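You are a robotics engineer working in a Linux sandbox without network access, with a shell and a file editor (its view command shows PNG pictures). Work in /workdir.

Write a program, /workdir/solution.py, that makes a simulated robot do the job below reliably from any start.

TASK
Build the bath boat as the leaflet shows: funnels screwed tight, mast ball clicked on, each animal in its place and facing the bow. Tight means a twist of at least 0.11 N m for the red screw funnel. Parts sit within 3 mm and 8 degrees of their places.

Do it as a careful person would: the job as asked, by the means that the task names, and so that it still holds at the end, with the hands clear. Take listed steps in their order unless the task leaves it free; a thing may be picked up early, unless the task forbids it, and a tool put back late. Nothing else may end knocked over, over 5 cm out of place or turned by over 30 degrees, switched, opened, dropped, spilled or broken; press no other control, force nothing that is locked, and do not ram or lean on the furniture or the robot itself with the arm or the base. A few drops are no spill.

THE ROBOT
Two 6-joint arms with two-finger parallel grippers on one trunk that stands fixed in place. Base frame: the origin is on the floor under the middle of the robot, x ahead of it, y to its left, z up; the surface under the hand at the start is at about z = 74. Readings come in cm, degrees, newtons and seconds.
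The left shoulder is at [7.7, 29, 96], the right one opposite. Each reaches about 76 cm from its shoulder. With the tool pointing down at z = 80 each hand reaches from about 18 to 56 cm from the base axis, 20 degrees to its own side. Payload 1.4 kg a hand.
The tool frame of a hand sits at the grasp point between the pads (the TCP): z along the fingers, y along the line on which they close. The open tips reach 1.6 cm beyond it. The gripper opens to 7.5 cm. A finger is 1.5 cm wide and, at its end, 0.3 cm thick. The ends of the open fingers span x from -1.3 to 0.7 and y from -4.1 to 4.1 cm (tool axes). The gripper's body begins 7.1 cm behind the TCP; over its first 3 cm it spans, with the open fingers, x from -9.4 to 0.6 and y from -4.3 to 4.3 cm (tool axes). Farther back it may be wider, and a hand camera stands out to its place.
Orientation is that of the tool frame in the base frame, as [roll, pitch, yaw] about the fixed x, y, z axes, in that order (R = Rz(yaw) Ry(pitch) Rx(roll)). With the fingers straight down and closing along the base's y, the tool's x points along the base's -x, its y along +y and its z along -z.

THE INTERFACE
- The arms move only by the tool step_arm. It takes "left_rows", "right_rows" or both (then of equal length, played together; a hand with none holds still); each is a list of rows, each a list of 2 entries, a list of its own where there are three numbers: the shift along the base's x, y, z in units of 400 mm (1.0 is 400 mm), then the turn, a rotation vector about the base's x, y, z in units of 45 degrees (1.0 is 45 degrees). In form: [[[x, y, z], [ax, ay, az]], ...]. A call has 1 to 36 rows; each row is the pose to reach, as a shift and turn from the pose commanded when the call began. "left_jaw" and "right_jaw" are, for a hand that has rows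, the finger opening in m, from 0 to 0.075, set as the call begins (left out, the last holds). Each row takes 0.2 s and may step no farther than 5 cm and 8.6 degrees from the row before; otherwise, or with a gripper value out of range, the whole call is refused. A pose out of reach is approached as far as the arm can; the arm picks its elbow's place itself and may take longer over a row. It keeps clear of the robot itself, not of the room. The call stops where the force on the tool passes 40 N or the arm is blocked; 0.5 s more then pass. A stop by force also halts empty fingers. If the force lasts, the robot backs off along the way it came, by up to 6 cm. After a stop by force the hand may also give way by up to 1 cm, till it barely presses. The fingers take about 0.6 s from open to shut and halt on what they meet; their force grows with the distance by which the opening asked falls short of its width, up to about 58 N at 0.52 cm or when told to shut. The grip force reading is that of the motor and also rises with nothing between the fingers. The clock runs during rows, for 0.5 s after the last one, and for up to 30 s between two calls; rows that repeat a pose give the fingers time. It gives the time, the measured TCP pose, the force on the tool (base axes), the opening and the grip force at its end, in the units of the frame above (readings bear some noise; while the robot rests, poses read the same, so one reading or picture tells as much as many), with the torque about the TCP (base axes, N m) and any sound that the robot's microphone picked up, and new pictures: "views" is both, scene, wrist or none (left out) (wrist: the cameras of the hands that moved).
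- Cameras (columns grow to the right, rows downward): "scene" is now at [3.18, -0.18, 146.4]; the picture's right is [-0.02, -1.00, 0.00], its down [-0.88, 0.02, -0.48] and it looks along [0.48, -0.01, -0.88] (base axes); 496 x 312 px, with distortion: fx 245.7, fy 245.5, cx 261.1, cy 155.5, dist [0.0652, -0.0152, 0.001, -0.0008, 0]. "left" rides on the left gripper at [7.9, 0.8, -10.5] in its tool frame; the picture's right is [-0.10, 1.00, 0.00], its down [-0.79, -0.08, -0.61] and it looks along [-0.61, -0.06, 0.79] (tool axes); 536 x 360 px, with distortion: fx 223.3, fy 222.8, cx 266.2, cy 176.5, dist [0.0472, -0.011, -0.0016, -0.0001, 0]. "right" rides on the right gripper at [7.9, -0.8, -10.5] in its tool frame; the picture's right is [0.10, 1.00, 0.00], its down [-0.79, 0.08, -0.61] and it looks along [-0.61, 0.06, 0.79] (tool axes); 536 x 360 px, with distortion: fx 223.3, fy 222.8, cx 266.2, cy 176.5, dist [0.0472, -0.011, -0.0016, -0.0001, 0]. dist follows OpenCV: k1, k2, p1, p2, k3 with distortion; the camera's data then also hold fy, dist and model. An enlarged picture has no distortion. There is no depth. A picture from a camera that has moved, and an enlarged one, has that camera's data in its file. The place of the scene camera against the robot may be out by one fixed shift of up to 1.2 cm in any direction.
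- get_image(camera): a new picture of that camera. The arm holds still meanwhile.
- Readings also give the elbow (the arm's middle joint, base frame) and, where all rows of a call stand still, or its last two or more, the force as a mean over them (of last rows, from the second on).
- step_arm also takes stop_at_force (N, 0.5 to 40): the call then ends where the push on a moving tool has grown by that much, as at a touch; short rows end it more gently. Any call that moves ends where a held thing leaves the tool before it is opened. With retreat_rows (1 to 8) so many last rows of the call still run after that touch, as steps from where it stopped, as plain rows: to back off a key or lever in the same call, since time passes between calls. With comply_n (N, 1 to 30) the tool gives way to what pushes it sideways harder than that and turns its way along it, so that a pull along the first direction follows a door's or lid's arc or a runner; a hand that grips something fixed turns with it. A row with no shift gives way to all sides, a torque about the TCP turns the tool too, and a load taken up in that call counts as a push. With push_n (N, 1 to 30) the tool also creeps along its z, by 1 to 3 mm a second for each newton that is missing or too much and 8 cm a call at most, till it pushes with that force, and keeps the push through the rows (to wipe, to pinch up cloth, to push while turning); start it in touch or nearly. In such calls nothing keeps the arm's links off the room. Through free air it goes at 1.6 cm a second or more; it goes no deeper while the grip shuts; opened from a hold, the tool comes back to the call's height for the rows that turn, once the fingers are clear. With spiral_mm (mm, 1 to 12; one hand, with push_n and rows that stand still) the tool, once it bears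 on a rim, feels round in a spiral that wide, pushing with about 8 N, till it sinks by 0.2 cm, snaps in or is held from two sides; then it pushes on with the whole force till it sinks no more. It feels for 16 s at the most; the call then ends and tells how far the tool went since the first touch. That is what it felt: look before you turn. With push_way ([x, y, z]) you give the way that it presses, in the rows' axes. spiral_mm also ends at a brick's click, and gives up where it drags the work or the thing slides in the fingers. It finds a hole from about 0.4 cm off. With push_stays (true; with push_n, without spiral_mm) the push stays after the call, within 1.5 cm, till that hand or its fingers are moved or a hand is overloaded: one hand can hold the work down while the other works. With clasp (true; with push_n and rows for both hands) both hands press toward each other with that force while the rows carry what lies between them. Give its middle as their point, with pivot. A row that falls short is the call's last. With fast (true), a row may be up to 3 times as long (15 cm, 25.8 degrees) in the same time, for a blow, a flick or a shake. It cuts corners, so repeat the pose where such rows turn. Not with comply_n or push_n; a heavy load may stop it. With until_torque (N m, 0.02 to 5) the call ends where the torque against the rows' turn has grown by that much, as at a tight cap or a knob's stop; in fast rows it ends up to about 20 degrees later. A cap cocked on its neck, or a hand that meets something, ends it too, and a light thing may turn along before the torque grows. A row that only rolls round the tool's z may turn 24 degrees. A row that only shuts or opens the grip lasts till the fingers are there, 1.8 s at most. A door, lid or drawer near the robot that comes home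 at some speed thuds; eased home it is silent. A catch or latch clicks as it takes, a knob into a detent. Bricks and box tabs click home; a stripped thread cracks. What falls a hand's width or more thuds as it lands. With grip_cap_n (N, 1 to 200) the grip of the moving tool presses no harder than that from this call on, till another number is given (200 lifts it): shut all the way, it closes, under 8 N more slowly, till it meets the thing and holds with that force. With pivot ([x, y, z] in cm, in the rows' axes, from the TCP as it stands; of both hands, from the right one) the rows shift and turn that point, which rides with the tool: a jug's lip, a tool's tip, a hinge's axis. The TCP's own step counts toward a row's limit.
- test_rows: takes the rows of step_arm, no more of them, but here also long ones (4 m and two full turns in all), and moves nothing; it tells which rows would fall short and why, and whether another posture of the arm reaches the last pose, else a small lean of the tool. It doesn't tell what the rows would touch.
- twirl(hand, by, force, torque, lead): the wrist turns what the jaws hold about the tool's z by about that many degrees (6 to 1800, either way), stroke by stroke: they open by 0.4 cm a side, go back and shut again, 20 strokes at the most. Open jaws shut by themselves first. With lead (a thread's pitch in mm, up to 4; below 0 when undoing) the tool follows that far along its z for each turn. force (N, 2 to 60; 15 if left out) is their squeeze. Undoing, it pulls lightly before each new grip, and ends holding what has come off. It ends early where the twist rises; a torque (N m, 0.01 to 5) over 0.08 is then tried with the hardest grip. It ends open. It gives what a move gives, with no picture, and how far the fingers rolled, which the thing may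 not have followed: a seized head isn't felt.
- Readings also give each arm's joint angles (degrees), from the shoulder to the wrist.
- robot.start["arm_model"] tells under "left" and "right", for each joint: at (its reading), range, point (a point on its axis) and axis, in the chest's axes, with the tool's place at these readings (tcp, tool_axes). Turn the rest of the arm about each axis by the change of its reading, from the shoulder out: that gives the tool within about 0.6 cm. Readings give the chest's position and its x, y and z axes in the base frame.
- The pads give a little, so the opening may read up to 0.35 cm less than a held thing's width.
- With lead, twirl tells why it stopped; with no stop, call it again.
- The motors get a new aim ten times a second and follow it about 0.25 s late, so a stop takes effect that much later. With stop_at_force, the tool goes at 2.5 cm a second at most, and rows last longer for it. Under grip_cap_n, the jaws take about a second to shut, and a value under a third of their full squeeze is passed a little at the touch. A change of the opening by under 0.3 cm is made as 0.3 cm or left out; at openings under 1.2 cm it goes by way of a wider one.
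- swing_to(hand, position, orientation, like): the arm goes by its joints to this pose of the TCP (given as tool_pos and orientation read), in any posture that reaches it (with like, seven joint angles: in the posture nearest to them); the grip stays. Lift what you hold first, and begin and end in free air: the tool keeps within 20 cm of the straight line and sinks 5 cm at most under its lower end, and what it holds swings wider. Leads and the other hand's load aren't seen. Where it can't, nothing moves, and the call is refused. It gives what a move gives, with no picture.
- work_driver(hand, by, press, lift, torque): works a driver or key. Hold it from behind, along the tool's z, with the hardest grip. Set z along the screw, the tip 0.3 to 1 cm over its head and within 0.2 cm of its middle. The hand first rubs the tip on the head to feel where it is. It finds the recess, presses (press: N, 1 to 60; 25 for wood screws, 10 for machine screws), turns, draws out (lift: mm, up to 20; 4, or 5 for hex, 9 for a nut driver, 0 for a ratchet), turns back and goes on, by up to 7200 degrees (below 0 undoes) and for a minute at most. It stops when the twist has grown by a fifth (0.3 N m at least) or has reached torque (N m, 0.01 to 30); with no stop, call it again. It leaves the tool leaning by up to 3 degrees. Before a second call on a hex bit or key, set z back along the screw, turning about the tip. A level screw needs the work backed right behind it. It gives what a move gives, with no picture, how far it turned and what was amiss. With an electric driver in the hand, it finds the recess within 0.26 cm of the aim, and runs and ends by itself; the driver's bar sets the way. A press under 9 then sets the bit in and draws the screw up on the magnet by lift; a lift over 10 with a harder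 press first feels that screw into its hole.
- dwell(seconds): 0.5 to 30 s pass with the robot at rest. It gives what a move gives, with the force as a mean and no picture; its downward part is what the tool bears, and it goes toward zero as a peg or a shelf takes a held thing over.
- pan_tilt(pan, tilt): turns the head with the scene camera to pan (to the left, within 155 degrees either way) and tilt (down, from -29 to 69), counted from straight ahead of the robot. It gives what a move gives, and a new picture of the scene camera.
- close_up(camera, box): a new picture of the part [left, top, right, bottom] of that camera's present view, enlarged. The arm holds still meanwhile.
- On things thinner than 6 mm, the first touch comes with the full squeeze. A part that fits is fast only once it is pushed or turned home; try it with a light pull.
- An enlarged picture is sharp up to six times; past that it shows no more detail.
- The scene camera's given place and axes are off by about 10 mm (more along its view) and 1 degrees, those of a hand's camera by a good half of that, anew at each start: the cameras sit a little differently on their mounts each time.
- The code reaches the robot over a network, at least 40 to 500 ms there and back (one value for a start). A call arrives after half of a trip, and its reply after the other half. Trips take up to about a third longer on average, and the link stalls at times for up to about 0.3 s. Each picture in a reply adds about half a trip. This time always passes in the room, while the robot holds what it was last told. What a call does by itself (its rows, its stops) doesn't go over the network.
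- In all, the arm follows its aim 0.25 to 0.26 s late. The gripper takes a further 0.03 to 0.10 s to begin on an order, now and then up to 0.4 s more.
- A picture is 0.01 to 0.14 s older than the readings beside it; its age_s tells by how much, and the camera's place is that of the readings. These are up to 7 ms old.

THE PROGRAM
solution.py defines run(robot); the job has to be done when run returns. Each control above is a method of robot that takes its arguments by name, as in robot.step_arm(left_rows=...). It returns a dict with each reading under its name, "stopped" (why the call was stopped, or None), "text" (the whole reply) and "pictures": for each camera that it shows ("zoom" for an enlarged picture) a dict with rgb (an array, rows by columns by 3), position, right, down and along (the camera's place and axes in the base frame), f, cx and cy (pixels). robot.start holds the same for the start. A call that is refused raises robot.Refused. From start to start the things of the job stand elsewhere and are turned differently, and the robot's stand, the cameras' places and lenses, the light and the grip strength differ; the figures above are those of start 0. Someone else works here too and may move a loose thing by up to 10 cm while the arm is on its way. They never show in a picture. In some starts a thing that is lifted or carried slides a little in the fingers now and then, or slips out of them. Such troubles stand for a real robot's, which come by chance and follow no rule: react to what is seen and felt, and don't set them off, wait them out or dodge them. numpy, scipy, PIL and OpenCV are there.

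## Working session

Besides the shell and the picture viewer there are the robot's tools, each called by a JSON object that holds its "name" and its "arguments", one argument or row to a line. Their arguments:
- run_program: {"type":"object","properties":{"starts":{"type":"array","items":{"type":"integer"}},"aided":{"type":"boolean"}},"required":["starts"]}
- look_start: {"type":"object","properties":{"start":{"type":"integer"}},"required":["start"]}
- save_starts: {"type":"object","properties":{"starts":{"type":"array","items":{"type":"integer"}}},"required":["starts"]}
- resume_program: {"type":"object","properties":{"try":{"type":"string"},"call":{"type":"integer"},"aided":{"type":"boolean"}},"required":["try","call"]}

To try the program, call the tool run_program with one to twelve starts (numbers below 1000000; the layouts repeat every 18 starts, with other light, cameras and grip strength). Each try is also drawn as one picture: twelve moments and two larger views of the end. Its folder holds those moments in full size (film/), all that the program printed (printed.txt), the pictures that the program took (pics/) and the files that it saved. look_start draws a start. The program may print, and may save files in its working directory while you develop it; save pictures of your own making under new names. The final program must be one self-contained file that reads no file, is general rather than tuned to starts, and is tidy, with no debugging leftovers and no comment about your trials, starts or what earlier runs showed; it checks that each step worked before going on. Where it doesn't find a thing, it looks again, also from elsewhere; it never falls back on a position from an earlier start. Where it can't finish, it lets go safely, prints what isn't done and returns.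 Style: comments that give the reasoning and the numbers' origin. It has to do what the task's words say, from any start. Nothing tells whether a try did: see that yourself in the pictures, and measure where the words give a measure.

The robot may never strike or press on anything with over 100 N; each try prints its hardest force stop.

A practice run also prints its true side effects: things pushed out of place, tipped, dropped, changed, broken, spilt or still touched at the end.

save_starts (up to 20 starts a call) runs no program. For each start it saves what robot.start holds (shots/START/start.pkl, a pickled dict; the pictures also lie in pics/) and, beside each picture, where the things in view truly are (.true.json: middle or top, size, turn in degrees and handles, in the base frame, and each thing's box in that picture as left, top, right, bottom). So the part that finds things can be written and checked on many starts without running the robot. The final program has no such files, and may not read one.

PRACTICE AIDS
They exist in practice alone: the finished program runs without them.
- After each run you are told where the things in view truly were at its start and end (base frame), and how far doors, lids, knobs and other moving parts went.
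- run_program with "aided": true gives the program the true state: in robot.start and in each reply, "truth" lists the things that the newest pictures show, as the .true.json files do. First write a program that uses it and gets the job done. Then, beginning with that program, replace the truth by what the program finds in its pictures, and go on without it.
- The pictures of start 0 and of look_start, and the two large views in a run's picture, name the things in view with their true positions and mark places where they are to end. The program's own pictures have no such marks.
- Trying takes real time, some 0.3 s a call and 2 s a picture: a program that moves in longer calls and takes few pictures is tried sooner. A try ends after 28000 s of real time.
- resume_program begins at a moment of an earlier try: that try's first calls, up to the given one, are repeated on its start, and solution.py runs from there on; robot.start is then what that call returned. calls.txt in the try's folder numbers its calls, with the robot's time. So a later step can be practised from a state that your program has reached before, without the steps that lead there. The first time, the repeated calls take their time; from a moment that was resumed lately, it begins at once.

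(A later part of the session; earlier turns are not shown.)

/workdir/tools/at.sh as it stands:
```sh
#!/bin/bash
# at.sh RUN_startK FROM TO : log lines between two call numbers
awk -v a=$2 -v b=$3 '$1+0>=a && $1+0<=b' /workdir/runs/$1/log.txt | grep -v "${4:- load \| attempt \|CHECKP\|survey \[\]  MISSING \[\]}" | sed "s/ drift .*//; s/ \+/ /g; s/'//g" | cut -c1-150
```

```bash
cd /workdir && f(){ echo "## $1"; tools/at.sh 041_start$1 $2 $3 " load \| attempt \|CHECKP\|survey\|inspect2\|come down\|observer\| lost \|share" | cut -c1-135; }; f 4 150 480; f 0 300 460; f 10 150 275
```

```text
## 4
 156 182 confirm giraffe head [ 0.02 0.26 -0.04] 1.05 0.18 0.34
 165 199 inspect giraffe head [ 39.75 -27.25 74. ] 0.26 [ 38.93 -27.5 76.15] y89.8 l120.6
 203 294 TROUBLE not seen
 210 304 inspect giraffe head [ 39.75 -27.25 74. ] 0.23 [ 40.53 -27.91 74. ] y-11.3 l0.0
 248 397 TROUBLE not seen
 255 408 inspect giraffe head [ 39.75 -27.25 74. ] 0.24 [ 39.64 -29.07 75.71] y-9.1 l97.1
 292 497 TROUBLE not seen
 299 507 inspect giraffe head [ 39.75 -27.25 74. ] 0.24 [ 39.55 -28.95 76.18] y-37.4 l120.4
 335 596 TROUBLE not seen
 342 607 inspect giraffe head [ 40. -27.25 74. ] 0.22 [ 39.28 -28.74 75.72] y105.3 l104.9
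 348 618 LIES giraffe head [0.96 0.03 0.27] 74 [ 38.56 -27.67 75.34]
 353 645 refind giraffe head 0.65 [-0.24 -0.16 0.11] [1.3 2.1 1.1] 76.55
 362 664 grip giraffe head right 2.41 tilt 40.07 miss [ 0.07 0.2 -0.22] width 2.80 2.70 [ -6. 69. 47. 94. -23. -19.]
 365 666 TROUBLE the giraffe head isnt in the fingers
 373 678 LIES giraffe head [ 0. -0. 1.] 0 [ 40.56 -27.39 74. ]
 377 685 refind giraffe head 0.55 [-0.92 -0.35 1.74 -1.61 1.28 -1.35] 104.01
 381 693 refind giraffe head 0.60 [-0.24 0.03 0.07] [-0.2 1.2 -0.3] 105.19
 385 701 grip giraffe head right 0.16 tilt 17.50 miss [0.15 0.05 0.04] width 2.80 2.73 [ 5. 54. 68. 70. 4. 11.]
 388 703 not standing after all
 400 720 confirm giraffe head [-0.01 -0.16 0.2 ] 0.14 0.03 0.48
 400 720 LIES giraffe head [ 0.9 -0.37 -0.24] 104 [ 38.17 -42.63 75.72]
 404 740 refind giraffe head 0.63 [-0.02 -0.07 0.17] [-2.3 0.7 0.9] 105.72
 409 752 TROUBLE the fingers dont get round the giraffe head
 411 758 LIES giraffe head [ 0.9 -0.34 -0.27] 106 [ 38.16 -42.7 75.89]
 415 778 refind giraffe head 0.60 [-0.07 -0.04 0.07] [ 0.2 0.3 -0.2] 105.87
 419 786 grip giraffe head right 4.63 tilt 36.90 miss [ 0.04 -0.01 -0.11] width 2.80 2.73 [ -5. 62. 61. 78. 25. -28.]
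 422 788 stopover giraffe head [ 54.85 -23.76 74.25] y-149.2 l15.0 inf 2.03
 438 816 confirm giraffe head [-0.5 0.28 -0.1 ] 15.00 -0.49 0.15
 438 816 TROUBLE the giraffe head isnt where it was put
 443 827 LIES giraffe head [0. 0. 1.] 0 [ 55.31 -23.38 74. ]
 447 835 refind giraffe head 0.78 [ 0.36 -0.33 0. ] [-0. 0. 0.7] 0.01
 451 843 grip giraffe head right 0.06 tilt 10.00 miss [-0.12 -0. -0.05] width 2.80 2.70 [ 7. 61. 48. 56. -0. 6.]
 472 870 confirm giraffe head [-0.19 0.01 0. ] 0.00 0.64 0.44
 473 878 RESULT giraffe head l74 OK 8 troubles 345 calls
 473 878 ===== 0 topple fox head
 477 889 refind fox head 0.87 [1.04 0.22 0. ] [-0. -0. 0.] 0.00
 477 889 toppled the fox head is out of reach
 479 897 LIES fox head [0. 0. 1.] 0 [ 61.39 -15.58 74. ]
## 0
 308 569 confirm giraffe body [ 0.01 -0.14 0.09] 1.05 -0.60 0.05
 308 569 toppled the giraffe body isnt where it was put
 313 581 LIES giraffe body [ 0. -0. 1.] 0 [40.15 10.84 74. ]
 317 591 refind giraffe body 0.80 [ 2.38 0.98 2.02 2.14 -0.09 -1.59] 102.71
 321 600 refind giraffe body 0.80 [ 0.15 -0.1 -0.23] [-1.5 3. -0.6] 99.41
 325 609 grip giraffe body left 0.18 tilt 9.41 miss [-0.01 0.09 0.01] width 2.80 2.64 [-27. 41. 88. 45. -3. -49.]
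 328 611 not standing after all
 347 645 confirm giraffe body [-0.54 -0.38 0.36] 4.87 -0.87 0.50
 348 652 LIES giraffe body [-0.63 0.76 -0.16] 99 [27.13 33.16 75.81]
 353 663 refind giraffe body 0.64 [ 0.17 -0.31 0.3 ] [-4.8 0.2 0.3] 103.78
 357 670 refind giraffe body 0.65 [-0.01 -0.03 0.03] [-0.8 4.5 -1.1] 104.12
 361 679 TROUBLE the fingers dont get round the giraffe body
 363 686 LIES giraffe body [-0.55 0.8 -0.24] 104 [27.28 32.82 76.15]
 367 697 refind giraffe body 0.69 [ 0.13 0.01 -0.01] [ 0.1 2.5 -0.6] 103.79
 371 707 TROUBLE the fingers dont get round the giraffe body
 373 714 LIES giraffe body [-0.52 0.82 -0.24] 104 [27.41 32.84 76.14]
 377 724 refind giraffe body 0.68 [ 0.01 -0.01 0.02] [-1.1 9. -2.5] 104.04
 381 734 TROUBLE the fingers dont get round the giraffe body
 383 741 LIES giraffe body [-0.38 0.89 -0.24] 104 [27.42 32.83 76.16]
 387 751 refind giraffe body 0.80 [-0.04 -0.04 -0. ] [-0.4 7.5 -2.1] 103.83
 392 763 TROUBLE the fingers dont get round the giraffe body
 394 770 LIES giraffe body [-0.25 0.94 -0.24] 104 [27.39 32.79 76.16]
 398 784 refind giraffe body 0.81 [ 0.04 -0. -0.08] [ 0.8 -0.2 -0.1] 103.05
 402 793 grip giraffe body left 4.43 tilt 36.38 miss [ 0. -0.06 -0.21] width 2.80 2.70 [ 49. 32. 126. 35. 37. -44.]
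 405 795 stopover giraffe body [41.06 12.73 74.24] y-60.0 l15.0 inf 3.01
 422 829 confirm giraffe body [ 0.2 0.39 -0.19] 15.01 -0.32 0.82
 427 843 refind giraffe body 0.89 [-0.23 0.27 0. ] [-0. 0. 0.9] 0.01
 431 854 grip giraffe body left 0.02 tilt 0.01 miss [ 0.02 -0. -0.05] width 2.80 2.64 [-27. 46. 74. 59. 4. 14.]
 450 880 confirm giraffe body [ 0.01 0.17 -0. ] 0.01 0.33 0.87
 451 886 RESULT giraffe body l99 OK 5 troubles 171 calls
 452 891 end, real 958 s
## 10
 154 244 confirm giraffe head [ 0.07 -0.15 -0.02] 2.82 -1.00 0.05
 154 244 toppled the giraffe head isnt where it was put
 161 259 inspect giraffe head [52.25 35.25 74. ] 0.51 [51.73 36.69 75.75] y-0.4 l104.7
 167 270 LIES giraffe head [ 0.9 0.35 -0.26] 105 [51.71 36.81 75.97]
 172 317 refind giraffe head 0.68 [-0.19 -0.22 0.05] [0.4 0.2 0.2] 105.34
 181 340 TROUBLE the fingers dont get round the giraffe head
 183 349 LIES giraffe head [ 0.9 0.35 -0.26] 105 [51.52 36.59 76.02]
 187 378 refind giraffe head 0.62 [ 0. -0.04 0.01] [-0.2 0. 0.1] 105.16
 196 401 TROUBLE the fingers dont get round the giraffe head
 198 410 LIES giraffe head [ 0.9 0.35 -0.26] 105 [51.52 36.54 76.03]
 202 437 refind giraffe head 0.66 [0.03 0.04 0.03] [ 0.2 0.2 -0.1] 105.43
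 210 457 grip giraffe head left 29.84 tilt 42.29 miss [ 0.19 0.08 -0.21] width 3.70 2.97 [-10. 76. 33. 81. -39. 44.]
 213 460 stopover giraffe head [ 28.91 -36.01 74.25] y74.0 l15.0 inf 6.10
 217 483 STOPPED stopped in row 17 (left hand): the held thing left the tool; the commanded pose is now the measured one
 217 483 TROUBLE the right arm stopped short (stopped in row 17 (left hand): the held thing left the tool; the commanded pose is now th
 218 485 STOPPED stopped in row 1 (left hand): the held thing left the tool; the commanded pose is now the measured one
 218 485 TROUBLE the right arm stopped short (stopped in row 1 (left hand): the held thing left the tool; the commanded pose is now the
 219 489 LIES giraffe head [0.2 0.17 0.97] 15 [ 28.84 -35.9 75.49]
 219 489 stopover giraffe head [ 28.91 -30.01 74.25] y74.0 l15.0 inf 2.30
 227 507 TROUBLE the giraffe head isnt in the fingers
 235 529 LIES giraffe head [-0. 0. 1.] 0 [ 40.48 -38.34 74. ]
 239 539 refind giraffe head 0.78 [-0.13 -0.05 -0. ] [-0. 0. -0.4] 0.01
 243 550 grip giraffe head right 0.02 tilt 0.01 miss [-0.02 0.11 0.02] width 2.80 2.67 [-11. 44. 82. 57. 1. -24.]
 265 582 confirm giraffe head [-0.01 -0.06 0. ] 0.01 -0.04 0.73
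 267 591 RESULT giraffe head l105 OK 5 troubles 136 calls
 267 591 ===== 0 topple fox head
 271 600 refind fox head 0.80 [-0.05 0.03 -0. ] [ 0. -0. 0.1] 0.00
 275 611 toppled the fingers dont get round the fox head
```

```bash
cd /workdir && grep -h "LIES .*head" runs/041_*/log.txt | awk '{$1="";$2="";print}' | sed 's/\] [0-9]* \[.*/]/' | awk '!/ 1\. *\]/' | sort | uniq | cut -c1-60; echo; grep -h -A12 "stopover.* l15" runs/041_*/log.txt | grep "confirm\|LIES" | sed 's/ \+/ /g' | cut -c1-110;  f(){ echo "## $1"; tools/at.sh 041_start$1 $2 $3 " load \| attempt \|CHECKP\|survey\|inspect2\|come down\|observer\| lost \|share" | cut -c1-135; }; f 6 345 450; f 9 310 420
```

```text
  LIES fox head [-0.5 -0.85 -0.18]
  LIES fox head [-0.51 0.69 0.51]
  LIES giraffe head [ 0.9 -0.34 -0.27]
  LIES giraffe head [ 0.9 -0.36 -0.25]
  LIES giraffe head [ 0.9 -0.37 -0.24]
  LIES giraffe head [ 0.9 0.35 -0.26]
  LIES giraffe head [-0.33 0.92 -0.24]
  LIES giraffe head [-0.35 0.9 -0.24]
  LIES giraffe head [-0.37 0.9 -0.24]
  LIES giraffe head [-0.37 0.9 -0.25]
  LIES giraffe head [-0.38 0.88 -0.28]
  LIES giraffe head [-0.38 0.9 -0.21]
  LIES giraffe head [-0.38 0.9 -0.22]
  LIES giraffe head [-0.39 -0.88 -0.25]
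  LIES giraffe head [-0.39 0.9 -0.22]
  LIES giraffe head [-0.42 0.84 -0.34]
  LIES giraffe head [0.2 0.17 0.97]
  LIES giraffe head [0.96 0.03 0.27]
  LIES lion head [-0.72 0.24 -0.65]
  LIES lion head [-0.73 -0.25 -0.63]
  LIES lion head [-0.74 -0.22 -0.64]
  LIES lion head [-0.75 -0.24 -0.62]
  LIES lion head [-0.77 -0.03 -0.64]
  LIES lion head [0. 0.92 0.38]

 422 829 confirm giraffe body [ 0.2 0.39 -0.19] 15.01 -0.32 0.82
 219 489 LIES giraffe head [0.2 0.17 0.97] 15 [ 28.84 -35.9 75.49]
 438 816 confirm giraffe head [-0.5 0.28 -0.1 ] 15.00 -0.49 0.15
 235 424 confirm giraffe head [-0.22 0.42 -0.15] 15.00 -6.88 0.05
 232 364 confirm fox head [ 0.46 0.58 -0.06] 15.01 -2.67 0.77
 198 282 confirm giraffe head [-0.24 0.14 -0.31] 15.00 1.76 0.71
 377 611 confirm funnel [ 0.02 -0.1 -0.32] 15.00 0.00 0.76
 406 664 confirm funnel [-0.01 -0. 0. ] 0.00 0.00 0.90
 240 434 confirm giraffe head [-0.18 -0.16 -0.32] 15.00 1.75 0.38
 385 657 confirm mast [ 0.63 -0.09 -0.2 ] 15.00 0.00 0.80
 413 705 confirm mast [-0.02 -0.02 0. ] 0.00 0.00 0.81
## 6
 358 608 confirm giraffe body [0.07 0.16 0.13] 0.00 0.00 0.00
 358 608 toppled the giraffe body isnt where it was put
 366 626 inspect giraffe body [59.5 10. 74. ] 0.69 [59.56 8.02 75.47] y-159.7 l91.2
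 366 626 LIES giraffe body [-0.9 0.43 -0.02] 91 [59.56 8.02 75.47]
 370 641 refind giraffe body 0.47 [ 0.05 0.3 0.04 -0.22 0.76 0.03] 89.41
 370 641 TROUBLE the giraffe body is out of reach
 371 647 LIES giraffe body [-0.33 0.94 0.01] 89 [59.61 8.32 75.51]
 375 657 refind giraffe body 0.52 [ 0.04 -0.13 0.01] [ 5.6 -15.8 -0. ] 89.47
 379 664 refind giraffe body 0.60 [ 0.01 -0.11 -0.01] [ 2.5 -7. -0.1] 89.46
 379 664 TROUBLE the giraffe body is out of reach
 380 670 LIES giraffe body [-0.69 0.72 0.01] 89 [59.65 8.08 75.5 ]
 384 681 refind giraffe body 0.71 [-0. 0.05 -0.03] [ 0.8 -0.6 -0.1] 88.91
 388 689 grip giraffe body left 7.28 tilt 42.90 miss [ 0.07 0.07 -0.04] width 2.80 2.69 [-16. 52. 74. 19. 26. 51.]
 391 691 stopover giraffe body [52.05 9. 74. ] y45.0 l0.0 inf 4.27
 409 723 confirm giraffe body [0.12 0.05 0. ] 0.01 0.68 0.84
 415 741 refind giraffe body 0.88 [ 0.04 -0.1 -0. ] [ 0. -0. -0.4] 0.01
 419 751 grip giraffe body left 0.15 tilt 10.01 miss [0.23 0.07 0.18] width 2.80 2.66 [-24. 63. 41. 67. -3. -24.]
 439 782 confirm giraffe body [0.08 0.1 0. ] 0.00 0.48 0.81
 441 792 RESULT giraffe body l91 OK 2 troubles 112 calls
 442 796 end, real 986 s
## 9
 317 516 confirm mast [ 0.04 -0.26 -0.06] 0.48 0.00 0.09
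 317 516 toppled the mast isnt where it was put
 327 533 inspect mast [43.25 36.25 74. ] 0.66 [39.66 41.39 75.67] y133.5 l96.8
 327 533 LIES mast [-0.99 -0. -0.12] 97 [39.66 41.39 75.67]
 331 543 refind mast 0.68 [-0.4 -0.31 -0.2 ] [-1.5 -1.1 -0.2] 94.96
 340 562 TROUBLE the fingers dont get round the mast
 342 568 LIES mast [-1. -0.01 -0.09] 95 [39.26 41.08 75.48]
 346 579 refind mast 0.47 [0.13 0.06 0.09] [-0. 1.1 -0.4] 95.63
 350 588 TROUBLE the fingers dont get round the mast
 352 595 LIES mast [-0.99 -0.02 -0.1 ] 96 [39.39 41.15 75.56]
 356 606 refind mast 0.67 [-0.08 -0.12 -0.04] [-0.2 -0.4 0.4] 95.24
 366 627 grip mast left 10.89 tilt 29.81 miss [ 0.13 0. -0.35] width 1.00 0.86 [ 3. 67. 48. 94. -7. 49.]
 369 629 stopover mast [39.9 40.82 74.36] y45.0 l15.0 inf 2.19
 385 657 confirm mast [ 0.63 -0.09 -0.2 ] 15.00 0.00 0.80
 390 672 refind mast 0.87 [ 0.01 -0.36 0. ] [ 0. 0. -0.] 0.06
 394 681 grip mast left 0.00 tilt 0.06 miss [-0.01 -0.01 0. ] width 1.00 0.89 [17. 35. 83. 62. -1. -1.]
 413 705 confirm mast [-0.02 -0.02 0. ] 0.00 0.00 0.81
 414 711 RESULT mast l97 OK 2 troubles 126 calls
 415 714 end, real 840 s
```

```bash
cd /workdir; ls src tools backup; wc -l src/*.py; diff -r src backup/src_039 | head -150
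```

```text
backup:
src_038
src_039
src_before_032
src_before_035
src_before_036
src_before_038

src:
10_geom.py
20_mesh.py
25_shapes.py
30_linkage.py
35_parts.py
40_vision.py
42_eyes.py
45_arm.py
50_room.py
55_bench.py
60_planner.py
65_watch.py
67_search.py
70_handling.py
80_job.py
90_run.py
base0.py
dev.py
dev_models.py
kin0.py
x_body.py
x_cal.py
x_cam.py
x_far.py
x_job.py
x_meet.py
x_pos.py
x_setup.py
x_str.py
x_tiles.py
x_top.py

tools:
at.sh
ba.py
build.py
ck.py
e50.py
ed.py
fake.py
fba.py
final.py
go.sh
lay.py
lib.py
lint.py
picmap.py
rect.py
refine.py
replay.py
sheet.py
show.sh
sum.sh
t1.py
t10.py
t11.py
t12.py
t13.py
t14.py
t15.py
t16.py
t17.py
t18.py
t19.py
t2.py
t20.py
t21.py
t22.py
t3.py
t30.py
t31.py
t32.py
t33.py
t34.py
t35.py
t4.py
t40.py
t41.py
t42.py
t43.py
t44.py
t45.py
t46.py
t47.py
t48.py
t49.py
t5.py
t50.py
t51.py
t52.py
t53.py
t54.py
t55.py
t56.py
t57.py
t58.py
t59.py
t6.py
t60.py
t61.py
t62.py
t63.py
t64.py
t65.py
t66.py
t7.py
t8.py
t9.py
v.py
   125 src/10_geom.py
   113 src/20_mesh.py
   184 src/25_shapes.py
    89 src/30_linkage.py
   176 src/35_parts.py
   368 src/40_vision.py
   248 src/42_eyes.py
   224 src/45_arm.py
   132 src/50_room.py
   228 src/55_bench.py
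   252 src/60_planner.py
   277 src/65_watch.py
   170 src/67_search.py
   378 src/70_handling.py
   231 src/80_job.py
     8 src/90_run.py
    38 src/base0.py
   116 src/dev.py
   118 src/dev_models.py
    21 src/kin0.py
    20 src/x_body.py
    64 src/x_cal.py
    21 src/x_cam.py
    68 src/x_far.py
    35 src/x_job.py
    22 src/x_meet.py
    39 src/x_pos.py
     2 src/x_setup.py
    16 src/x_str.py
    15 src/x_tiles.py
    40 src/x_top.py
  3838 total
diff -r src/35_parts.py backup/src_039/35_parts.py
6c6
< TILTS = (-120, -90, -60, -48, -30, -22, -12, 0, 10, 20, 30, 38, 45, 50, 54, 58, 62, 70, 90, 120)
---
> TILTS = (-120, -90, -60, -30, -22, -12, 0, 10, 20, 30, 38, 45, 50, 54, 58, 62, 90, 120)
40,45d39
< def lying(shape, R):
<     """The pose in which the shape, so turned, lies on the ground round the origin."""
<     points = shape.vertices @ R.T
<     return pose(-np.append(points.mean(0)[:2], points[:, 2].min()), R)
< 
< 
62c56
<                 found.append(lying(shape, options[k]))
---
>                 found.append(pose((*-(options[k] @ centre)[:2], -bottoms[k]), options[k]))
131,137c125,126
<     for yaw in ALL_YAWS:   # between nape and nose it is safe only if the nose is well on a pad
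<         holds += grips((0.3, 0, 1.3), 3.7, [yaw], (0.6,), cost=6 if abs(wrapped(yaw - 90, 180)) <= 15 else 11)
<     kind = Kind(head_shape(animal), blocks, 360, holds, topples=True)
<     # Its round outline is no guide to how it lies: it has eight sides that taper upward by 14 degrees.
<     kind.rests = [rest for rest in kind.rests if lean_of(rest) > 90] + [
<         lying(kind.shape, about('y', 104) @ about('z', roll)) for roll in np.arange(67.5, 300, 45)]
<     return kind
---
>     holds += grips((0.3, 0, 1.3), 3.7, ALL_YAWS, (0.6,), cost=6)
>     return Kind(head_shape(animal), blocks, 360, holds, topples=True)
diff -r src/60_planner.py backup/src_039/60_planner.py
8d7
< ROCKING = 15    # degrees of lean from which any part rights itself; the mast tips over at 24
31,39d29
< def levelled(T):
<     return upright(T[0, 3], T[1, 3], TABLE, yaw_of(T))
< 
< 
< def settled(T):
<     """How a part comes to rest that is let go on the table in this pose."""
<     return levelled(T) if standing(T) else T
< 
< 
173,174c163
<                     T = settled(stop.T)
<                     cost += min((costs + self.pick_costs(arm, part, T)).min() for arm, costs in last.items())
---
>                     cost += min((costs + self.pick_costs(arm, part, stop.T)).min() for arm, costs in last.items())
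181d169
<         last = self.later_costs(part, seat, arms)
183,194c171,176
<                       last)
<         up = -inverse(part.local)[:3, 2] if holder else part.T[2, :3]   # where a hand comes from, in the part's axes
<         if kind.rests and up[2] < 0.7 and best[0] > 8:
<             # A hand can hardly tilt far enough to stand it up. Let go short of that, it rocks on to its base.
<             short = lying(kind.shape, rotation(math.radians(ROCKING) * unit(np.cross(up, (0, 0, 1)))))
<             best = min(best, search(*self.free_places(part, xs[::2], ys[::2], ALL_YAWS, rest=short), last),
<                        key=lambda option: option[0])
<             if best[1] is None:   # it is first laid down in a handier way
<                 places = [self.free_places(part, xs[::2], ys[::2], range(0, 360, 30), rest=rest)
<                           for rest in kind.rests if lean_of(rest) < 105]
<                 best = search(*map(np.concatenate, zip(*places)),
<                               {arm: np.where(slant_of(kind.grips) < 55 + ROCKING, 3, np.inf) for arm in arms})
---
>                       self.later_costs(part, seat, arms))
>         if best[1] is None and kind.rests and (slant_of(inverse(part.local)) > 56 if holder else not standing(part.T)):
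>             # It can't be stood up as it lies, so it is first laid down in a handier way.
>             places = [self.free_places(part, xs[::2], ys[::2], range(0, 360, 30), rest=rest) for rest in kind.rests]
>             best = search(*map(np.concatenate, zip(*places)),
>                           {arm: np.where(slant_of(kind.grips) < 52, 3, np.inf) for arm in arms})
diff -r src/65_watch.py backup/src_039/65_watch.py
10a11,14
> def levelled(T):
>     return upright(T[0, 3], T[1, 3], TABLE, yaw_of(T))
> 
> 
263c267
<             part.local = shifted(settled(seat.T), (part.T - seat.T)[:3, 3] * (1, 1, 0))
---
>             part.local = shifted(seat.T, (part.T - seat.T)[:3, 3] * (1, 1, 0))
diff -r src/67_search.py backup/src_039/67_search.py
122,124c122,123
< 
<         def fitted(guess):
<             part.local = guess
---
>         best = (-1, None)
>         for part.local in [part.local] + tumbled_poses(pictures[1::2], part, self.scenery(), self.random):
128,129c127,128
<             result = fit.support(part)[0], part.local
<             trace('inspect2', part, result[0], part.T, part.T[2, :3], fit)
---
>             trace('inspect2', part, fit.support(part)[0], part.T, fit)
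>             best = max(best, (fit.support(part)[0], part.local), key=lambda entry: entry[0])
131,138c130
<             return result
< 
<         guesses = [part.local] + tumbled_poses(pictures[1::2], part, self.scenery(), self.random)
<         results = [fitted(guess) for guess in guesses]
<         if part.name.endswith('head'):   # most of its outline is the same however it is rolled
<             T = max(results, key=lambda result: result[0])[1]
<             results += [fitted(T @ upright(0, 0, 0, roll)) for roll in range(45, 360, 45)]
<         support, part.local = max(results, key=lambda result: result[0])
---
>         support, part.local = best
Only in src: x_top.py
```

```bash
cd /workdir; cat src/35_parts.py src/60_planner.py
```

```text
# --------------------------------------------------------------------------
# What the planner knows of each kind of part
# --------------------------------------------------------------------------

# The hand's tilts against a part's own axis; the outermost are for parts that have fallen over.
TILTS = (-120, -90, -60, -48, -30, -22, -12, 0, 10, 20, 30, 38, 45, 50, 54, 58, 62, 70, 90, 120)
ROUND = 15   # a round part is tried in steps of this many degrees
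ALL_YAWS = range(0, 360, ROUND)
FULL_SQUEEZE = 200   # as grip_cap_n, this lifts the cap


def crosswise(within):
    """The yaws at which the fingers close across the part's x, give or take that many degrees."""
    return [yaw for yaw in ALL_YAWS if abs(wrapped(yaw, 180)) <= within]


def grips(at, width, yaws, depths, cost=0.0, leans=(0,), askew=0, short=False):
    """Rows of (the hand's pose in the part's axes before it shuts, and after, width, cost). The
    point at lies between the pads, depth (cm) from the fingertips; deeper grips hold better.
    At yaw 0 the fingers close along the part's y; a lean turns the hand about the part's x.
    A part with flat sides may be taken askew by some degrees: it squares up. A round one at the
    very end of the arm's reach may be taken short of its middle, as far as friction holds it."""
    rows = []
    for yaw, tilt, depth, lean, skew in itertools.product(yaws, TILTS, depths, leans, {0, askew, -askew}):
        hand = pose(R=about('x', lean)) @ hand_pose((0, 0, 0), yaw, tilt) @ pose((0.1, 0, depth - 1.6))
        slant = math.radians(abs(skew))
        rows.append((upright(*at, skew) @ hand, pose(at) @ hand, width / math.cos(slant) + 1.5 * math.tan(slant),
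                     cost + (lean / 35) ** 2 + 0.6 * (max(depths) - depth) + 8 * slant))
        if short and 45 <= tilt <= 58 and depth == min(depths):
            for share, extra in ((0.27, 5), (0.55, 9)):   # of the radius
                back = shifted(pose(at) @ hand, about('z', yaw)[:, 0] * -share * width / 2)
                rows.append((back, back, width, cost + extra))
    return rows


def cylinder(radius, bottom, top, x=0.0, y=0.0):
    return x, y, bottom, top, radius, radius, radius


def lying(shape, R):
    """The pose in which the shape, so turned, lies on the ground round the origin."""
    points = shape.vertices @ R.T
    return pose(-np.append(points.mean(0)[:2], points[:, 2].min()), R)


def fallen_poses(shape, symmetry):
    """The ways in which a part may lie: its centre of gravity is lower there than in all poses
    nearby. That centre is only guessed, so two heights are tried."""
    points = np.unique(shape.vertices.round(2), axis=0)
    corners = shape.vertices[shape.triangles]
    volumes = np.linalg.det(corners)
    centre = volumes @ corners.sum(1) / (4 * volumes.sum())
    rolls = [0] if symmetry == ROUND else range(0, symmetry, 5)
    options = np.array([about('y', tip) @ about('z', roll) for tip in range(0, 181, 3) for roll in rolls])
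    ups, found = options[:, 2], []
    bottoms = (ups @ points.T).min(1)
    for shift in (-0.2, 0.2):
        heights = ups @ (centre + (0, 0, shift)) - bottoms
        for k in np.argsort(heights):
            if (ups[k, 2] < 0.8 and all(ups[k] @ T[2, :3] < 0.9 for T in found)
                    and heights[k] <= heights[ups @ ups[k] > 0.985].min() + 1e-3):
                found.append(lying(shape, options[k]))
    return found


class Kind:
    """blocks: upright boxes (x, y, bottom, top, half length, half width, corner radius) that
    enclose the part. symmetry: the smallest turn about z that leaves it as it is. holds: its
    grips. squeeze: N, ample for a few grams. topples: it may come to lie on its side."""

    def __init__(self, shape, blocks, symmetry, holds, squeeze=25, topples=False):
        self.squeeze, self.rests = squeeze, fallen_poses(shape, symmetry) if topples else []
        self.shape, self.blocks, self.symmetry = shape, np.array(blocks, np.float32), symmetry
        self.approaches, self.grips, self.widths, self.costs = [np.array(column) for column in zip(*holds)]
        self.doubted = []   # places where one seemed to be but couldn't be taken
        self.turns = np.array([upright(0, 0, 0, yaw) for yaw in range(0, 360, symmetry)])
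        low, high = shape.vertices.min(0), shape.vertices.max(0)
        self.middle, self.height = (low + high) / 2, high[2]
        self.radius = np.linalg.norm(shape.vertices - self.middle, axis=1).max()
        # What a first search goes by: its colours, the height of its bulk and its half width.
        self.paints = [paint for paint in np.unique(shape.face_paint) if paint != PAINT['black']
                       and (paint != PAINT['white'] or np.all(shape.face_paint == paint))]
        self.grey = all(length(PAINT_FEATURES[paint, 1:]) < 0.1 for paint in self.paints)
        self.bulk = 0.7 if self.height > 4 * (high - low)[1] else min(self.height / 2, 2.5)
        self.girth = (high - low)[:2].min() / 2
        # Points along its edges and across a wide underside stand for it where distances are checked.
        points = np.linspace(*shape.vertices[shape.edges.T], 13).reshape(-1, 3)
        cells = np.round(points / (0.7 + self.radius / 12)).astype(int)
        self.points = np.vstack([points[np.unique(cells, axis=0, return_index=True)[1]]] + [
            (x + u, y + v, bottom) for x, y, bottom, _, long, wide, _ in blocks
            for u in np.arange(2.3 - long, long - 1.5, 2.3) for v in np.arange(2.3 - wide, wide - 1.5, 2.3)])


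def hull_kind():
    """Taken by one of its posts, or by its bow if those are too far away."""
    blocks = [(-3, 0, 0, 0.4, 11, 5, 0), (-13.8, 0, 0, 4.5, 0.25, 6, 0), (10.3, 0, 0, 4.5, 3.5, 3.9, 3.2)]
    blocks += [cylinder(0.5, 0, 12.3, x) for x in POSTS]
    for side in (1, -1):
        blocks += [(-5.5, 5.5 * side, 0, 4.5, 8.5, 0.55, 0), (5.2, 5 * side, 0, 4.5, 2.4, 0.8, 0),
                   (-16.25, 3.3 * side, 1.6, 4.5, 2.25, 0.6, 0)]
    holds = (grips((POSTS[1], 0, 9), 1.0, ALL_YAWS, (1.8,))
             + grips((POSTS[0], 0, 9), 1.0, (75, 90, 105, 255, 270, 285), (1.8,), cost=3)
             + grips((12.3, 0, 3.9), 3.2, (0, 180), (0.6,), cost=8))
    return Kind(hull_shape(), blocks, 360, holds, FULL_SQUEEZE)


def deck_kind():
    """Too wide for the gripper, so it is taken by either rail, abreast of its centre of gravity."""
    blocks = [(-5.5, 0, 0, 1.46, 8.5, 6, 0), (4, 0, 0, 1.46, 8, 5.7, 4.5), (11, 0, 0, 1.46, 3, 2.6, 2.4)]
    holds = []
    for y in (5.6, -5.6):
        blocks.append((-5.5, y, 1.46, 2.8, 8, 0.23, 0))
        holds += grips((-1.8, y, 2.25), 0.45, (0, 180), (0.6,))
    return Kind(deck_shape(), blocks, 360, holds, FULL_SQUEEZE)


def body_kind(animal):
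    neck = 6.0 if animal == 'giraffe' else 3.8
    blocks = [cylinder(1.4, 0, 3.2), cylinder(0.9, 0, neck), cylinder(0.5, 0, neck + 1)]
    holds = grips((0, 0, 2.3), 2.8, range(0, 90, 15), (0.5, 0.8), short=True)
    return Kind(body_shape(animal), blocks, 90, holds, topples=True)


def head_kind(animal):
    """The fingers keep off the muzzle if they can; the lion is held by the rim of its mane."""
    blocks = [cylinder(1.4, 0, 2.6), (1.6, 0, 0.3, 1.7, 0.8, 0.55, 0), (-0.2, 0, 2, 3.5, 0.5, 1.1, 0)]
    if animal == 'lion':
        holds = grips((-0.3, 0, 1.7), 3.45, crosswise(15), (0.9, 1.3), leans=(-24, -12, 0, 12, 24))
    else:
        holds = grips((0, 0, 1.3), 2.8, crosswise(45), (0.6, 0.9), short=True)
    for yaw in ALL_YAWS:   # between nape and nose it is safe only if the nose is well on a pad
        holds += grips((0.3, 0, 1.3), 3.7, [yaw], (0.6,), cost=6 if abs(wrapped(yaw - 90, 180)) <= 15 else 11)
    kind = Kind(head_shape(animal), blocks, 360, holds, topples=True)
    # Its round outline is no guide to how it lies: it has eight sides that taper upward by 14 degrees.
    kind.rests = [rest for rest in kind.rests if lean_of(rest) > 90] + [
        lying(kind.shape, about('y', 104) @ about('z', roll)) for roll in np.arange(67.5, 300, 45)]
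    return kind


def all_kinds():
    kinds = {
        'hull': hull_kind(),
        'deck': deck_kind(),
        'wheel': Kind(
            wheel_shape(),
            [(0, 0, 0, 4.2, 1.3, 2.5, 0), (0, 0, 1.9, 2.3, 2.4, 2.5, 0), (0, 0, 1.7, 2.5, 0.4, 4.3, 0)], 180,
            grips((0, 0, 3.7), 5, (0,), (0.7,), askew=20) + grips((0, 0, 2.1), 4.8, (90,), (0.6,), cost=3)),
        'ballast': Kind(
            ballast_shape(), [(0, 0, 0, 1.6, 2.5, 1.1, 0)], 180,
            grips((0, 0, 1.3), 2.2, (0,), (0.55,), askew=25) + grips((0, 0, 1.3), 5, (90,), (0.55,), cost=1),
            topples=True),
        'cabin': Kind(
            cabin_shape(), [(0, 0, 0, 4, 4.4, 2.6, 0.5)], 180,
            grips((0, 0, 2.6), 5.2, (0,), (0.8, 1.4), askew=22)),
        'roof': Kind(
            roof_shape(), [(0, 0, 0, 1, 4.8, 2.9, 0.8)], 180,
            grips((0, 0, 0.6), 5.8, (0,), (0.3, 0.45), askew=16)),
        'funnel': Kind(
            funnel_shape(), [cylinder(1.2, 0, 3.6)], ROUND,
            grips((0, 0, 2.2), 2.4, (0,), (0.8, 1.4), short=True), topples=True),
        'mast': Kind(
            mast_shape(), [cylinder(1.4, 0, 1.5), cylinder(0.5, 0, 8.4), cylinder(0.33, 0, 12.7)], ROUND,
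            grips((0, 0, 7.4), 1.0, (0,), (1.2,)) + grips((0, 0, 4), 1.0, (0,), (0.6,), cost=2), topples=True),
        'buoy': Kind(
            buoy_shape(), [cylinder(1.85, 0, 1.2)], ROUND,
            grips((0.2, 0, 0.6), 3.7, (0,), (0.3, 0.45))),   # a little past its middle, or it may squirt out
        'pennant': Kind(
            pennant_shape(), [cylinder(1.1, 0, 0.5), cylinder(0.75, 0, 3), (-2.2, 0, 1.2, 3, 1.6, 0.1, 0)], 360,
            grips((0, 0, 2.1), 1.5, crosswise(30), (0.7, 1.3)) + grips((0, 0, 2.1), 1.5, crosswise(30), (0.4,), cost=2),
            topples=True),
        'ball': Kind(
            ball_shape(), [cylinder(1.07, 0, 1.95)], ROUND,
            grips((0, 0, 0.9), 2.15, (0,), (0.45, 0.65)))}
    for animal in SOCKETS:
        kinds[animal + ' body'], kinds[animal + ' head'] = body_kind(animal), head_kind(animal)
    return kinds
# --------------------------------------------------------------------------
# Choosing the arm and the grip
# --------------------------------------------------------------------------

SPARE = 0.7     # room (cm) beside each finger on the way to a part
RELEASE = 0.45  # and when it is let go
SWEEP = 180     # degrees of one screwing stroke
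ROCKING = 15    # degrees of lean from which any part rights itself; the mast tips over at 24
DRAW = 4.0      # cm by which a buoy that lies too far is drawn closer
# For that the fingertips' lower edge bears on the inner slope of its near side or, less surely,
# on that side's crest. So the hand reaches 2 cm farther than with a grip.
HOOKS, HOOK_COSTS = map(np.array, zip(*[
    (hand_pose((x, 0, z), 0, tilt) @ pose((-0.5, 0, -1.6)), cost)
    for x, z, cost in ((-0.8, 1.0, 0), (-1.05, 1.2, 3), (-1.3, 1.2, 6)) for tilt in range(46, 62, 2)]))


class Seat:
    """Where a part goes: a pose on its support (None: the table). entry: the height over that
    pose at which it first meets what it goes into or over. point: where it does, in its own
    axes. fall: how far it has still to go when it is let go, if the fingers can't follow it."""

    def __init__(self, support, local, entry=0.0, point=(0, 0, 0), fall=0.0):
        self.support, self.local, self.entry, self.fall = support, local, entry, fall
        self.point = np.array(point, float)

    @property
    def T(self):
        return self.local if self.support is None else self.support.T @ self.local


def levelled(T):
    return upright(T[0, 3], T[1, 3], TABLE, yaw_of(T))


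def settled(T):
    """How a part comes to rest that is let go on the table in this pose."""
    return levelled(T) if standing(T) else T


def drop_bad_grips(kind):
    """Keeps the grips in which the open hand doesn't touch the part itself, nor the table if
    the part always stands. A hand that is only a little too low is raised."""
    lowest = (hand_middles(kind.grips, kind.widths)[..., 2] - HAND[:, 3]).min(1)
    for poses in (kind.approaches, kind.grips):
        poses[:, 2, 3] += np.where(lowest > -0.2, np.clip(0.08 - lowest, 0, None), 0)
    middles = hand_middles(kind.approaches, kind.widths + 2 * RELEASE)
    good = (clearance(middles, HAND[:, 3], part_columns(Part('', kind))) > 0) & ((lowest > -0.2) | bool(kind.rests))
    for name in ('approaches', 'grips', 'widths', 'costs'):
        setattr(kind, name, getattr(kind, name)[good])


def posture_costs(arm, poses, openings, columns, rise, least=0.2):
    """What speaks against each hand pose (inf: it can't be taken). The hand must also get
    to rise (cm) above it, and keep the least distance from everything."""
    q, above = arm.postures(poses), poses.copy()
    above[..., 2, 3] += rise
    above = arm.postures(above)
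    margin, slant = np.minimum(arm.linkage.margin(q), arm.linkage.margin(above)), slant_of(poses)
    costs, good = np.full(margin.shape, np.inf), (margin > 5 * least) & (slant < 68 - 10 * least)
    if good.any():
        middles, radii = arm_spheres(arm, q[good], np.broadcast_to(openings, good.shape)[good])
        room, height = clearance(middles, radii, columns, 1.5), over_table(middles, radii)
        sight = np.linspace(arm.camera.local[:3, 3], (0, 0, 0), 10)[1:-2] @ poses[good, :3, :3].transpose(0, 2, 1)
        view = clearance((sight + poses[good, None, :3, 3]).astype(np.float32), np.zeros(7, np.float32), columns, 0.8)
        # A slanting hand is imprecise, as are a wrist bent far to the side and a nearly straight
        # elbow: under 20 degrees, strokes miss by half a centimetre. At a seat that counts double.
        stretch = np.interp(np.degrees(above[good, 2]), (0, 16, 24, 35), (8.5, 6.4, 1.4, 0)) * (2 if rise else 1)
        costs[good] = (np.where((room < least) | (height < least - 0.4), np.inf, 2.5 * (1.5 - room) ** 2)
                       + 20 * np.maximum(0, 0.07 - height) + np.maximum(0, 1 - margin[good] / 8) + 3 * (0.8 - view)
                       + (slant[good] / 42) ** 2 + stretch + q[good, 4] ** 2 + 0.1 * q[good, 5] ** 2
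                       + sum(5 * np.exp(-10 * ((q[good] - bad) ** 2).sum(1)) for bad in arm.shunned))
    return costs


def hooks(buoy, drawn):
    """The hand's poses, by the buoy's turns, once it has drawn the buoy that far."""
    return buoy.T @ buoy.kind.turns[:, None] @ pose((-drawn, 0, 0)) @ HOOKS


def awkwardness(sites):
    """The boat is best built broadside on, with the stern to the left, and near enough
    for the hands to come down straight on the mast's top and on the far socket."""
    return (0.3 * np.abs(sites[..., 0, 3] - 34) + 0.12 * np.abs(sites[..., 1, 3] + 3)
            + 2 * np.abs(np.arctan2(sites[..., 0, 0], -sites[..., 1, 0])))


class Planner(Bench):
    def __init__(self, robot):
        super().__init__(robot)
        for kind in self.kinds.values():
            drop_bad_grips(kind)

    def free_arms(self):
        return [arm for arm in self.arms if arm.held is None]

    def holder(self, part):
        return next((arm for arm in self.arms if arm.held is part), None)

    def obstacles(self, arm, part):
        """The other arm counts only while it holds something else; otherwise it can make way."""
        return self.columns(arm, [part], self.other(arm).held not in (None, part))

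    def pick_costs(self, arm, part, T):
        """A table of costs: the turns that leave the part as it is, by its grips."""
        kind = part.kind
        return kind.costs + posture_costs(arm, T @ kind.turns[:, None] @ kind.approaches,
                                          np.minimum(kind.widths + 2 * SPARE, 7.5), self.obstacles(arm, part), 0)

    def place_costs(self, arm, part, seat, anew=False):
        """The same for letting go. A part that is held has just the one grip, unless it is taken anew."""
        kind = part.kind
        grips, widths, least = kind.grips, kind.widths, 0.2
        if part is arm.held and not anew:   # the grip is never quite as planned
            grips, widths, least = inverse(part.local)[None], arm.opening + 0.2, 0.0
        costs = posture_costs(arm, raised(seat.T, seat.fall) @ kind.turns[:, None] @ grips,
                              np.minimum(widths + 2 * RELEASE, 7.5), self.obstacles(arm, part),
                              seat.entry + 1 - seat.fall, least)
        if seat.support is None:
            return costs
        if part.name == 'funnel':   # from there the hand has to turn clockwise
            costs = np.mean([np.roll(costs, k, 0) for k in range(SWEEP // ROUND + 1)], 0)
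        # A slanting hand sees the seat edge on, and its wrist gives way when it has to press.
        harmless, scale = (10, 4) if part.name == 'ball' else (20, 8)
        return costs + (np.maximum(slant_of(grips) - harmless, 0) / scale) ** 2

    def hook_costs(self, arm, buoy):
        """The same for drawing a buoy closer."""
        return HOOK_COSTS + sum(posture_costs(arm, hooks(buoy, drawn), 0, self.obstacles(arm, buoy), 0)
                                for drawn in (0, DRAW))

    def later_costs(self, part, seat, arms):
        """For each arm, what its grips are going to cost at the seat, if there is one."""
        return {arm: self.place_costs(arm, part, seat, anew=True).min(0) if seat else 0 for arm in arms}

    def best_grip(self, part, later):
        """Cost, arm, and the numbers of the turn and of the grip that suit both ends."""
        options = []
        for arm, costs in later.items():
            costs = costs + self.pick_costs(arm, part, part.T)
            options.append((costs.min(), arm, *np.unravel_index(costs.argmin(), costs.shape)))
        return min(options, key=lambda option: option[0])

    def standing_room(self, part, poses, without=()):
        """At each pose, the part's distance from the other things and its overhang at the table's front."""
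        points = part.kind.points[apply(poses[0], part.kind.points)[:, 2] < TABLE + 6]
        points = (points @ poses[:, :3, :3].transpose(0, 2, 1) + poses[:, None, :3, 3]).astype(np.float32)
        riders = [other for other in self.parts if part in other.lineage()]
        columns = self.columns(self.arms[0], riders + list(without), other_arm=False)
        return (clearance(points, np.zeros(points.shape[1], np.float32), columns, 5),
                self.front - points[:, :, 0].min(1))

    def free_places(self, part, xs, ys, yaws, without=(), rest=np.eye(4)):
        """Poses on the table where the part could be put, and its distances from the others."""
        poses = np.array([upright(x, y, TABLE, yaw) for x in xs for y in ys for yaw in yaws]) @ rest
        room, overhang = self.standing_room(part, poses, without)
        good = (room > 1) & (overhang <= part.kind.radius / 6)
        return poses[good], room[good]

    def stopover(self, part, seat, first=None):
        """Where to put a part down and take it anew if no one grip suits both ends, and the cost.
        first: for each arm that may do the first leg, what its grips cost where the part is now."""
        kind, holder = part.kind, self.holder(part)
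        arms = self.free_arms() + ([holder] if holder else [])
        first = first or ({holder: 0} if holder else {arm: self.pick_costs(arm, part, part.T).min(0) for arm in arms})

        def search(poses, room, last):
            best = (np.inf, None)
            for tried, k in enumerate(np.argsort(self.random.uniform(0, 2, len(poses)) - room)[:600]):
                stop = Seat(None, poses[k])
                cost = min((costs + self.place_costs(arm, part, stop)).min() for arm, costs in first.items())
                cost += 0.1 * (5 - room[k]) ** 2
                if cost < best[0]:
                    T = settled(stop.T)
                    cost += min((costs + self.pick_costs(arm, part, T)).min() for arm, costs in last.items())
                    best = min(best, (cost, stop), key=lambda option: option[0])
                if tried > 60 and best[0] < 4 + tried / 30:
                    break
            return best

        xs, ys = np.arange(self.front, 57, 2.5), np.arange(-42, 43, 3.0)
        last = self.later_costs(part, seat, arms)
        best = search(*self.free_places(part, xs, ys, [0] if kind.symmetry == ROUND else range(0, kind.symmetry, 15)),
                      last)
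        up = -inverse(part.local)[:3, 2] if holder else part.T[2, :3]   # where a hand comes from, in the part's axes
        if kind.rests and up[2] < 0.7 and best[0] > 8:
            # A hand can hardly tilt far enough to stand it up. Let go short of that, it rocks on to its base.
            short = lying(kind.shape, rotation(math.radians(ROCKING) * unit(np.cross(up, (0, 0, 1)))))
            best = min(best, search(*self.free_places(part, xs[::2], ys[::2], ALL_YAWS, rest=short), last),
                       key=lambda option: option[0])
            if best[1] is None:   # it is first laid down in a handier way
                places = [self.free_places(part, xs[::2], ys[::2], range(0, 360, 30), rest=rest)
                          for rest in kind.rests if lean_of(rest) < 105]
                best = search(*map(np.concatenate, zip(*places)),
                              {arm: np.where(slant_of(kind.grips) < 55 + ROCKING, 3, np.inf) for arm in arms})
        return best

    def viewpoint(self, arm, target, elevations, groups, columns, taken=np.zeros(3)):
        """A posture in which the hand's camera looks down at the target by that many degrees and
        sees most of each group of points. taken: another camera's line of sight, to be crossed."""
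        bearing, elevation, distance, aside, ahead = self.random.uniform(
            (0, elevations[0], 20, -40, 0), (360, elevations[1], 38, 40, 30), (3000, 5)).T
        sights = (turns(2, np.radians(bearing)) @ turns(1, np.radians(elevation)))[:, :, 0]
        poses = np.array([hand_pose(*row) for row in zip(target - distance[:, None] * sights, bearing + aside,
                                                         90 - elevation - ahead)]) @ pose(-arm.camera.local[:3, 3])
        cameras, q = poses @ arm.camera.local, arm.postures(poses)
        # Only the top third of the picture is free of the hand's own fingers.
        u, v = (arm.eye.lens.pixels(np.einsum('nij,ni->nj', cameras[:, :3, :3], sights)) / arm.eye.lens.size).T
        usable = np.flatnonzero((np.abs(u - 0.5) < 0.33) & (np.abs(v - 0.22) < 0.1) & (arm.linkage.margin(q) > 5)
                                & (q[:, 2] < math.radians(125)))
        if len(usable):
            middles, radii = arm_spheres(arm, q[usable], arm.opening)
            usable = usable[(clearance(middles, radii, columns, 4) > 3.5) & (over_table(middles, radii) > 6)][:70]
        things = [thing for thing in self.scenery() if arm.hand not in thing.lineage() and thing is not arm.forearm]
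        points = np.vstack(groups)
        weights = [1 / (4 + np.sum((group - target) ** 2, 1)) for group in groups]
        weights = block_diag(*[weight / weight.sum() for weight in weights])
        costs = {k: distance[k] / 25 + (sights[k] @ taken) ** 2 + 0.1 * q[k, 4] ** 2
                 - 4 * np.sqrt(weights @ visible(arm.eye.lens, cameras[k], points, things)).sum() for k in usable}
        for k in sorted(costs, key=costs.get)[:8]:
            if route(arm, q[k], self.columns(arm, other_arm=self.other(arm).held is not None))[0] > 1.5:
                return costs[k], q[k]
        return np.inf, None

    def building_sites(self):
        """Poses for the hull where the deck lay at first, or close by; the best one first."""
        x, y = self.first_seen[0][:2, 3]
        poses, room = self.free_places(self.hull, x + np.arange(-6, 12), y + np.arange(-12, 13, 1.5),
                                       (-102, -96, -90, -84, -78), [self.deck] * (not self.hull.done))
        return poses[np.argsort(awkwardness(poses) + 0.35 * np.maximum(3.5 - room, 0) ** 2)]

    def seat(self, part):
        hull, deck = self.hull, self.deck
        placed = {other.name: other for other in self.parts if other.done}
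        second = part.name in placed
        animal, _, piece = part.name.partition(' ')
        if piece == 'body':
            return Seat(deck, upright(*SOCKETS[animal], DECK_TOP - SOCKET_DEPTH), SOCKET_DEPTH)
        if piece == 'head':
            body = placed[animal + ' body']
            return Seat(body, pose((0, 0, body.kind.height - PEG)), PEG)
        if part.name == 'mast':
            return Seat(deck, pose((MAST_X, 0, DECK_TOP - SOCKET_DEPTH)), SOCKET_DEPTH)
        if part.name in ('buoy', 'pennant', 'ball'):
            z = {'buoy': 1.6 + 1.2 * second, 'pennant': 8.5, 'ball': 11.55}[part.name]
            return Seat(placed['mast'], pose((0, 0, z)), 12.7 - z)
        if part.name == 'ballast':
            return Seat(hull, pose((1.5, 0, 0.45)), 0.8, fall=0.25)
        if part.name == 'wheel':   # its paddles enter between the bearings before the axle does
            return Seat(hull, pose((-16.8, 0, 1.06)), 3.45, AXLE, 0.8)
        x, z = {'deck': (0, 4.5), 'cabin': (-7.5, 4.5 + DECK_TOP), 'roof': (-7.5, 8.5 + DECK_TOP),
                'funnel': (POSTS[not second], 9.5 + DECK_TOP)}[part.name]
        return Seat(hull, pose((x, 0, z)), 12.3 - z, (-7.5 if part is deck else 0, 0, 0))
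```

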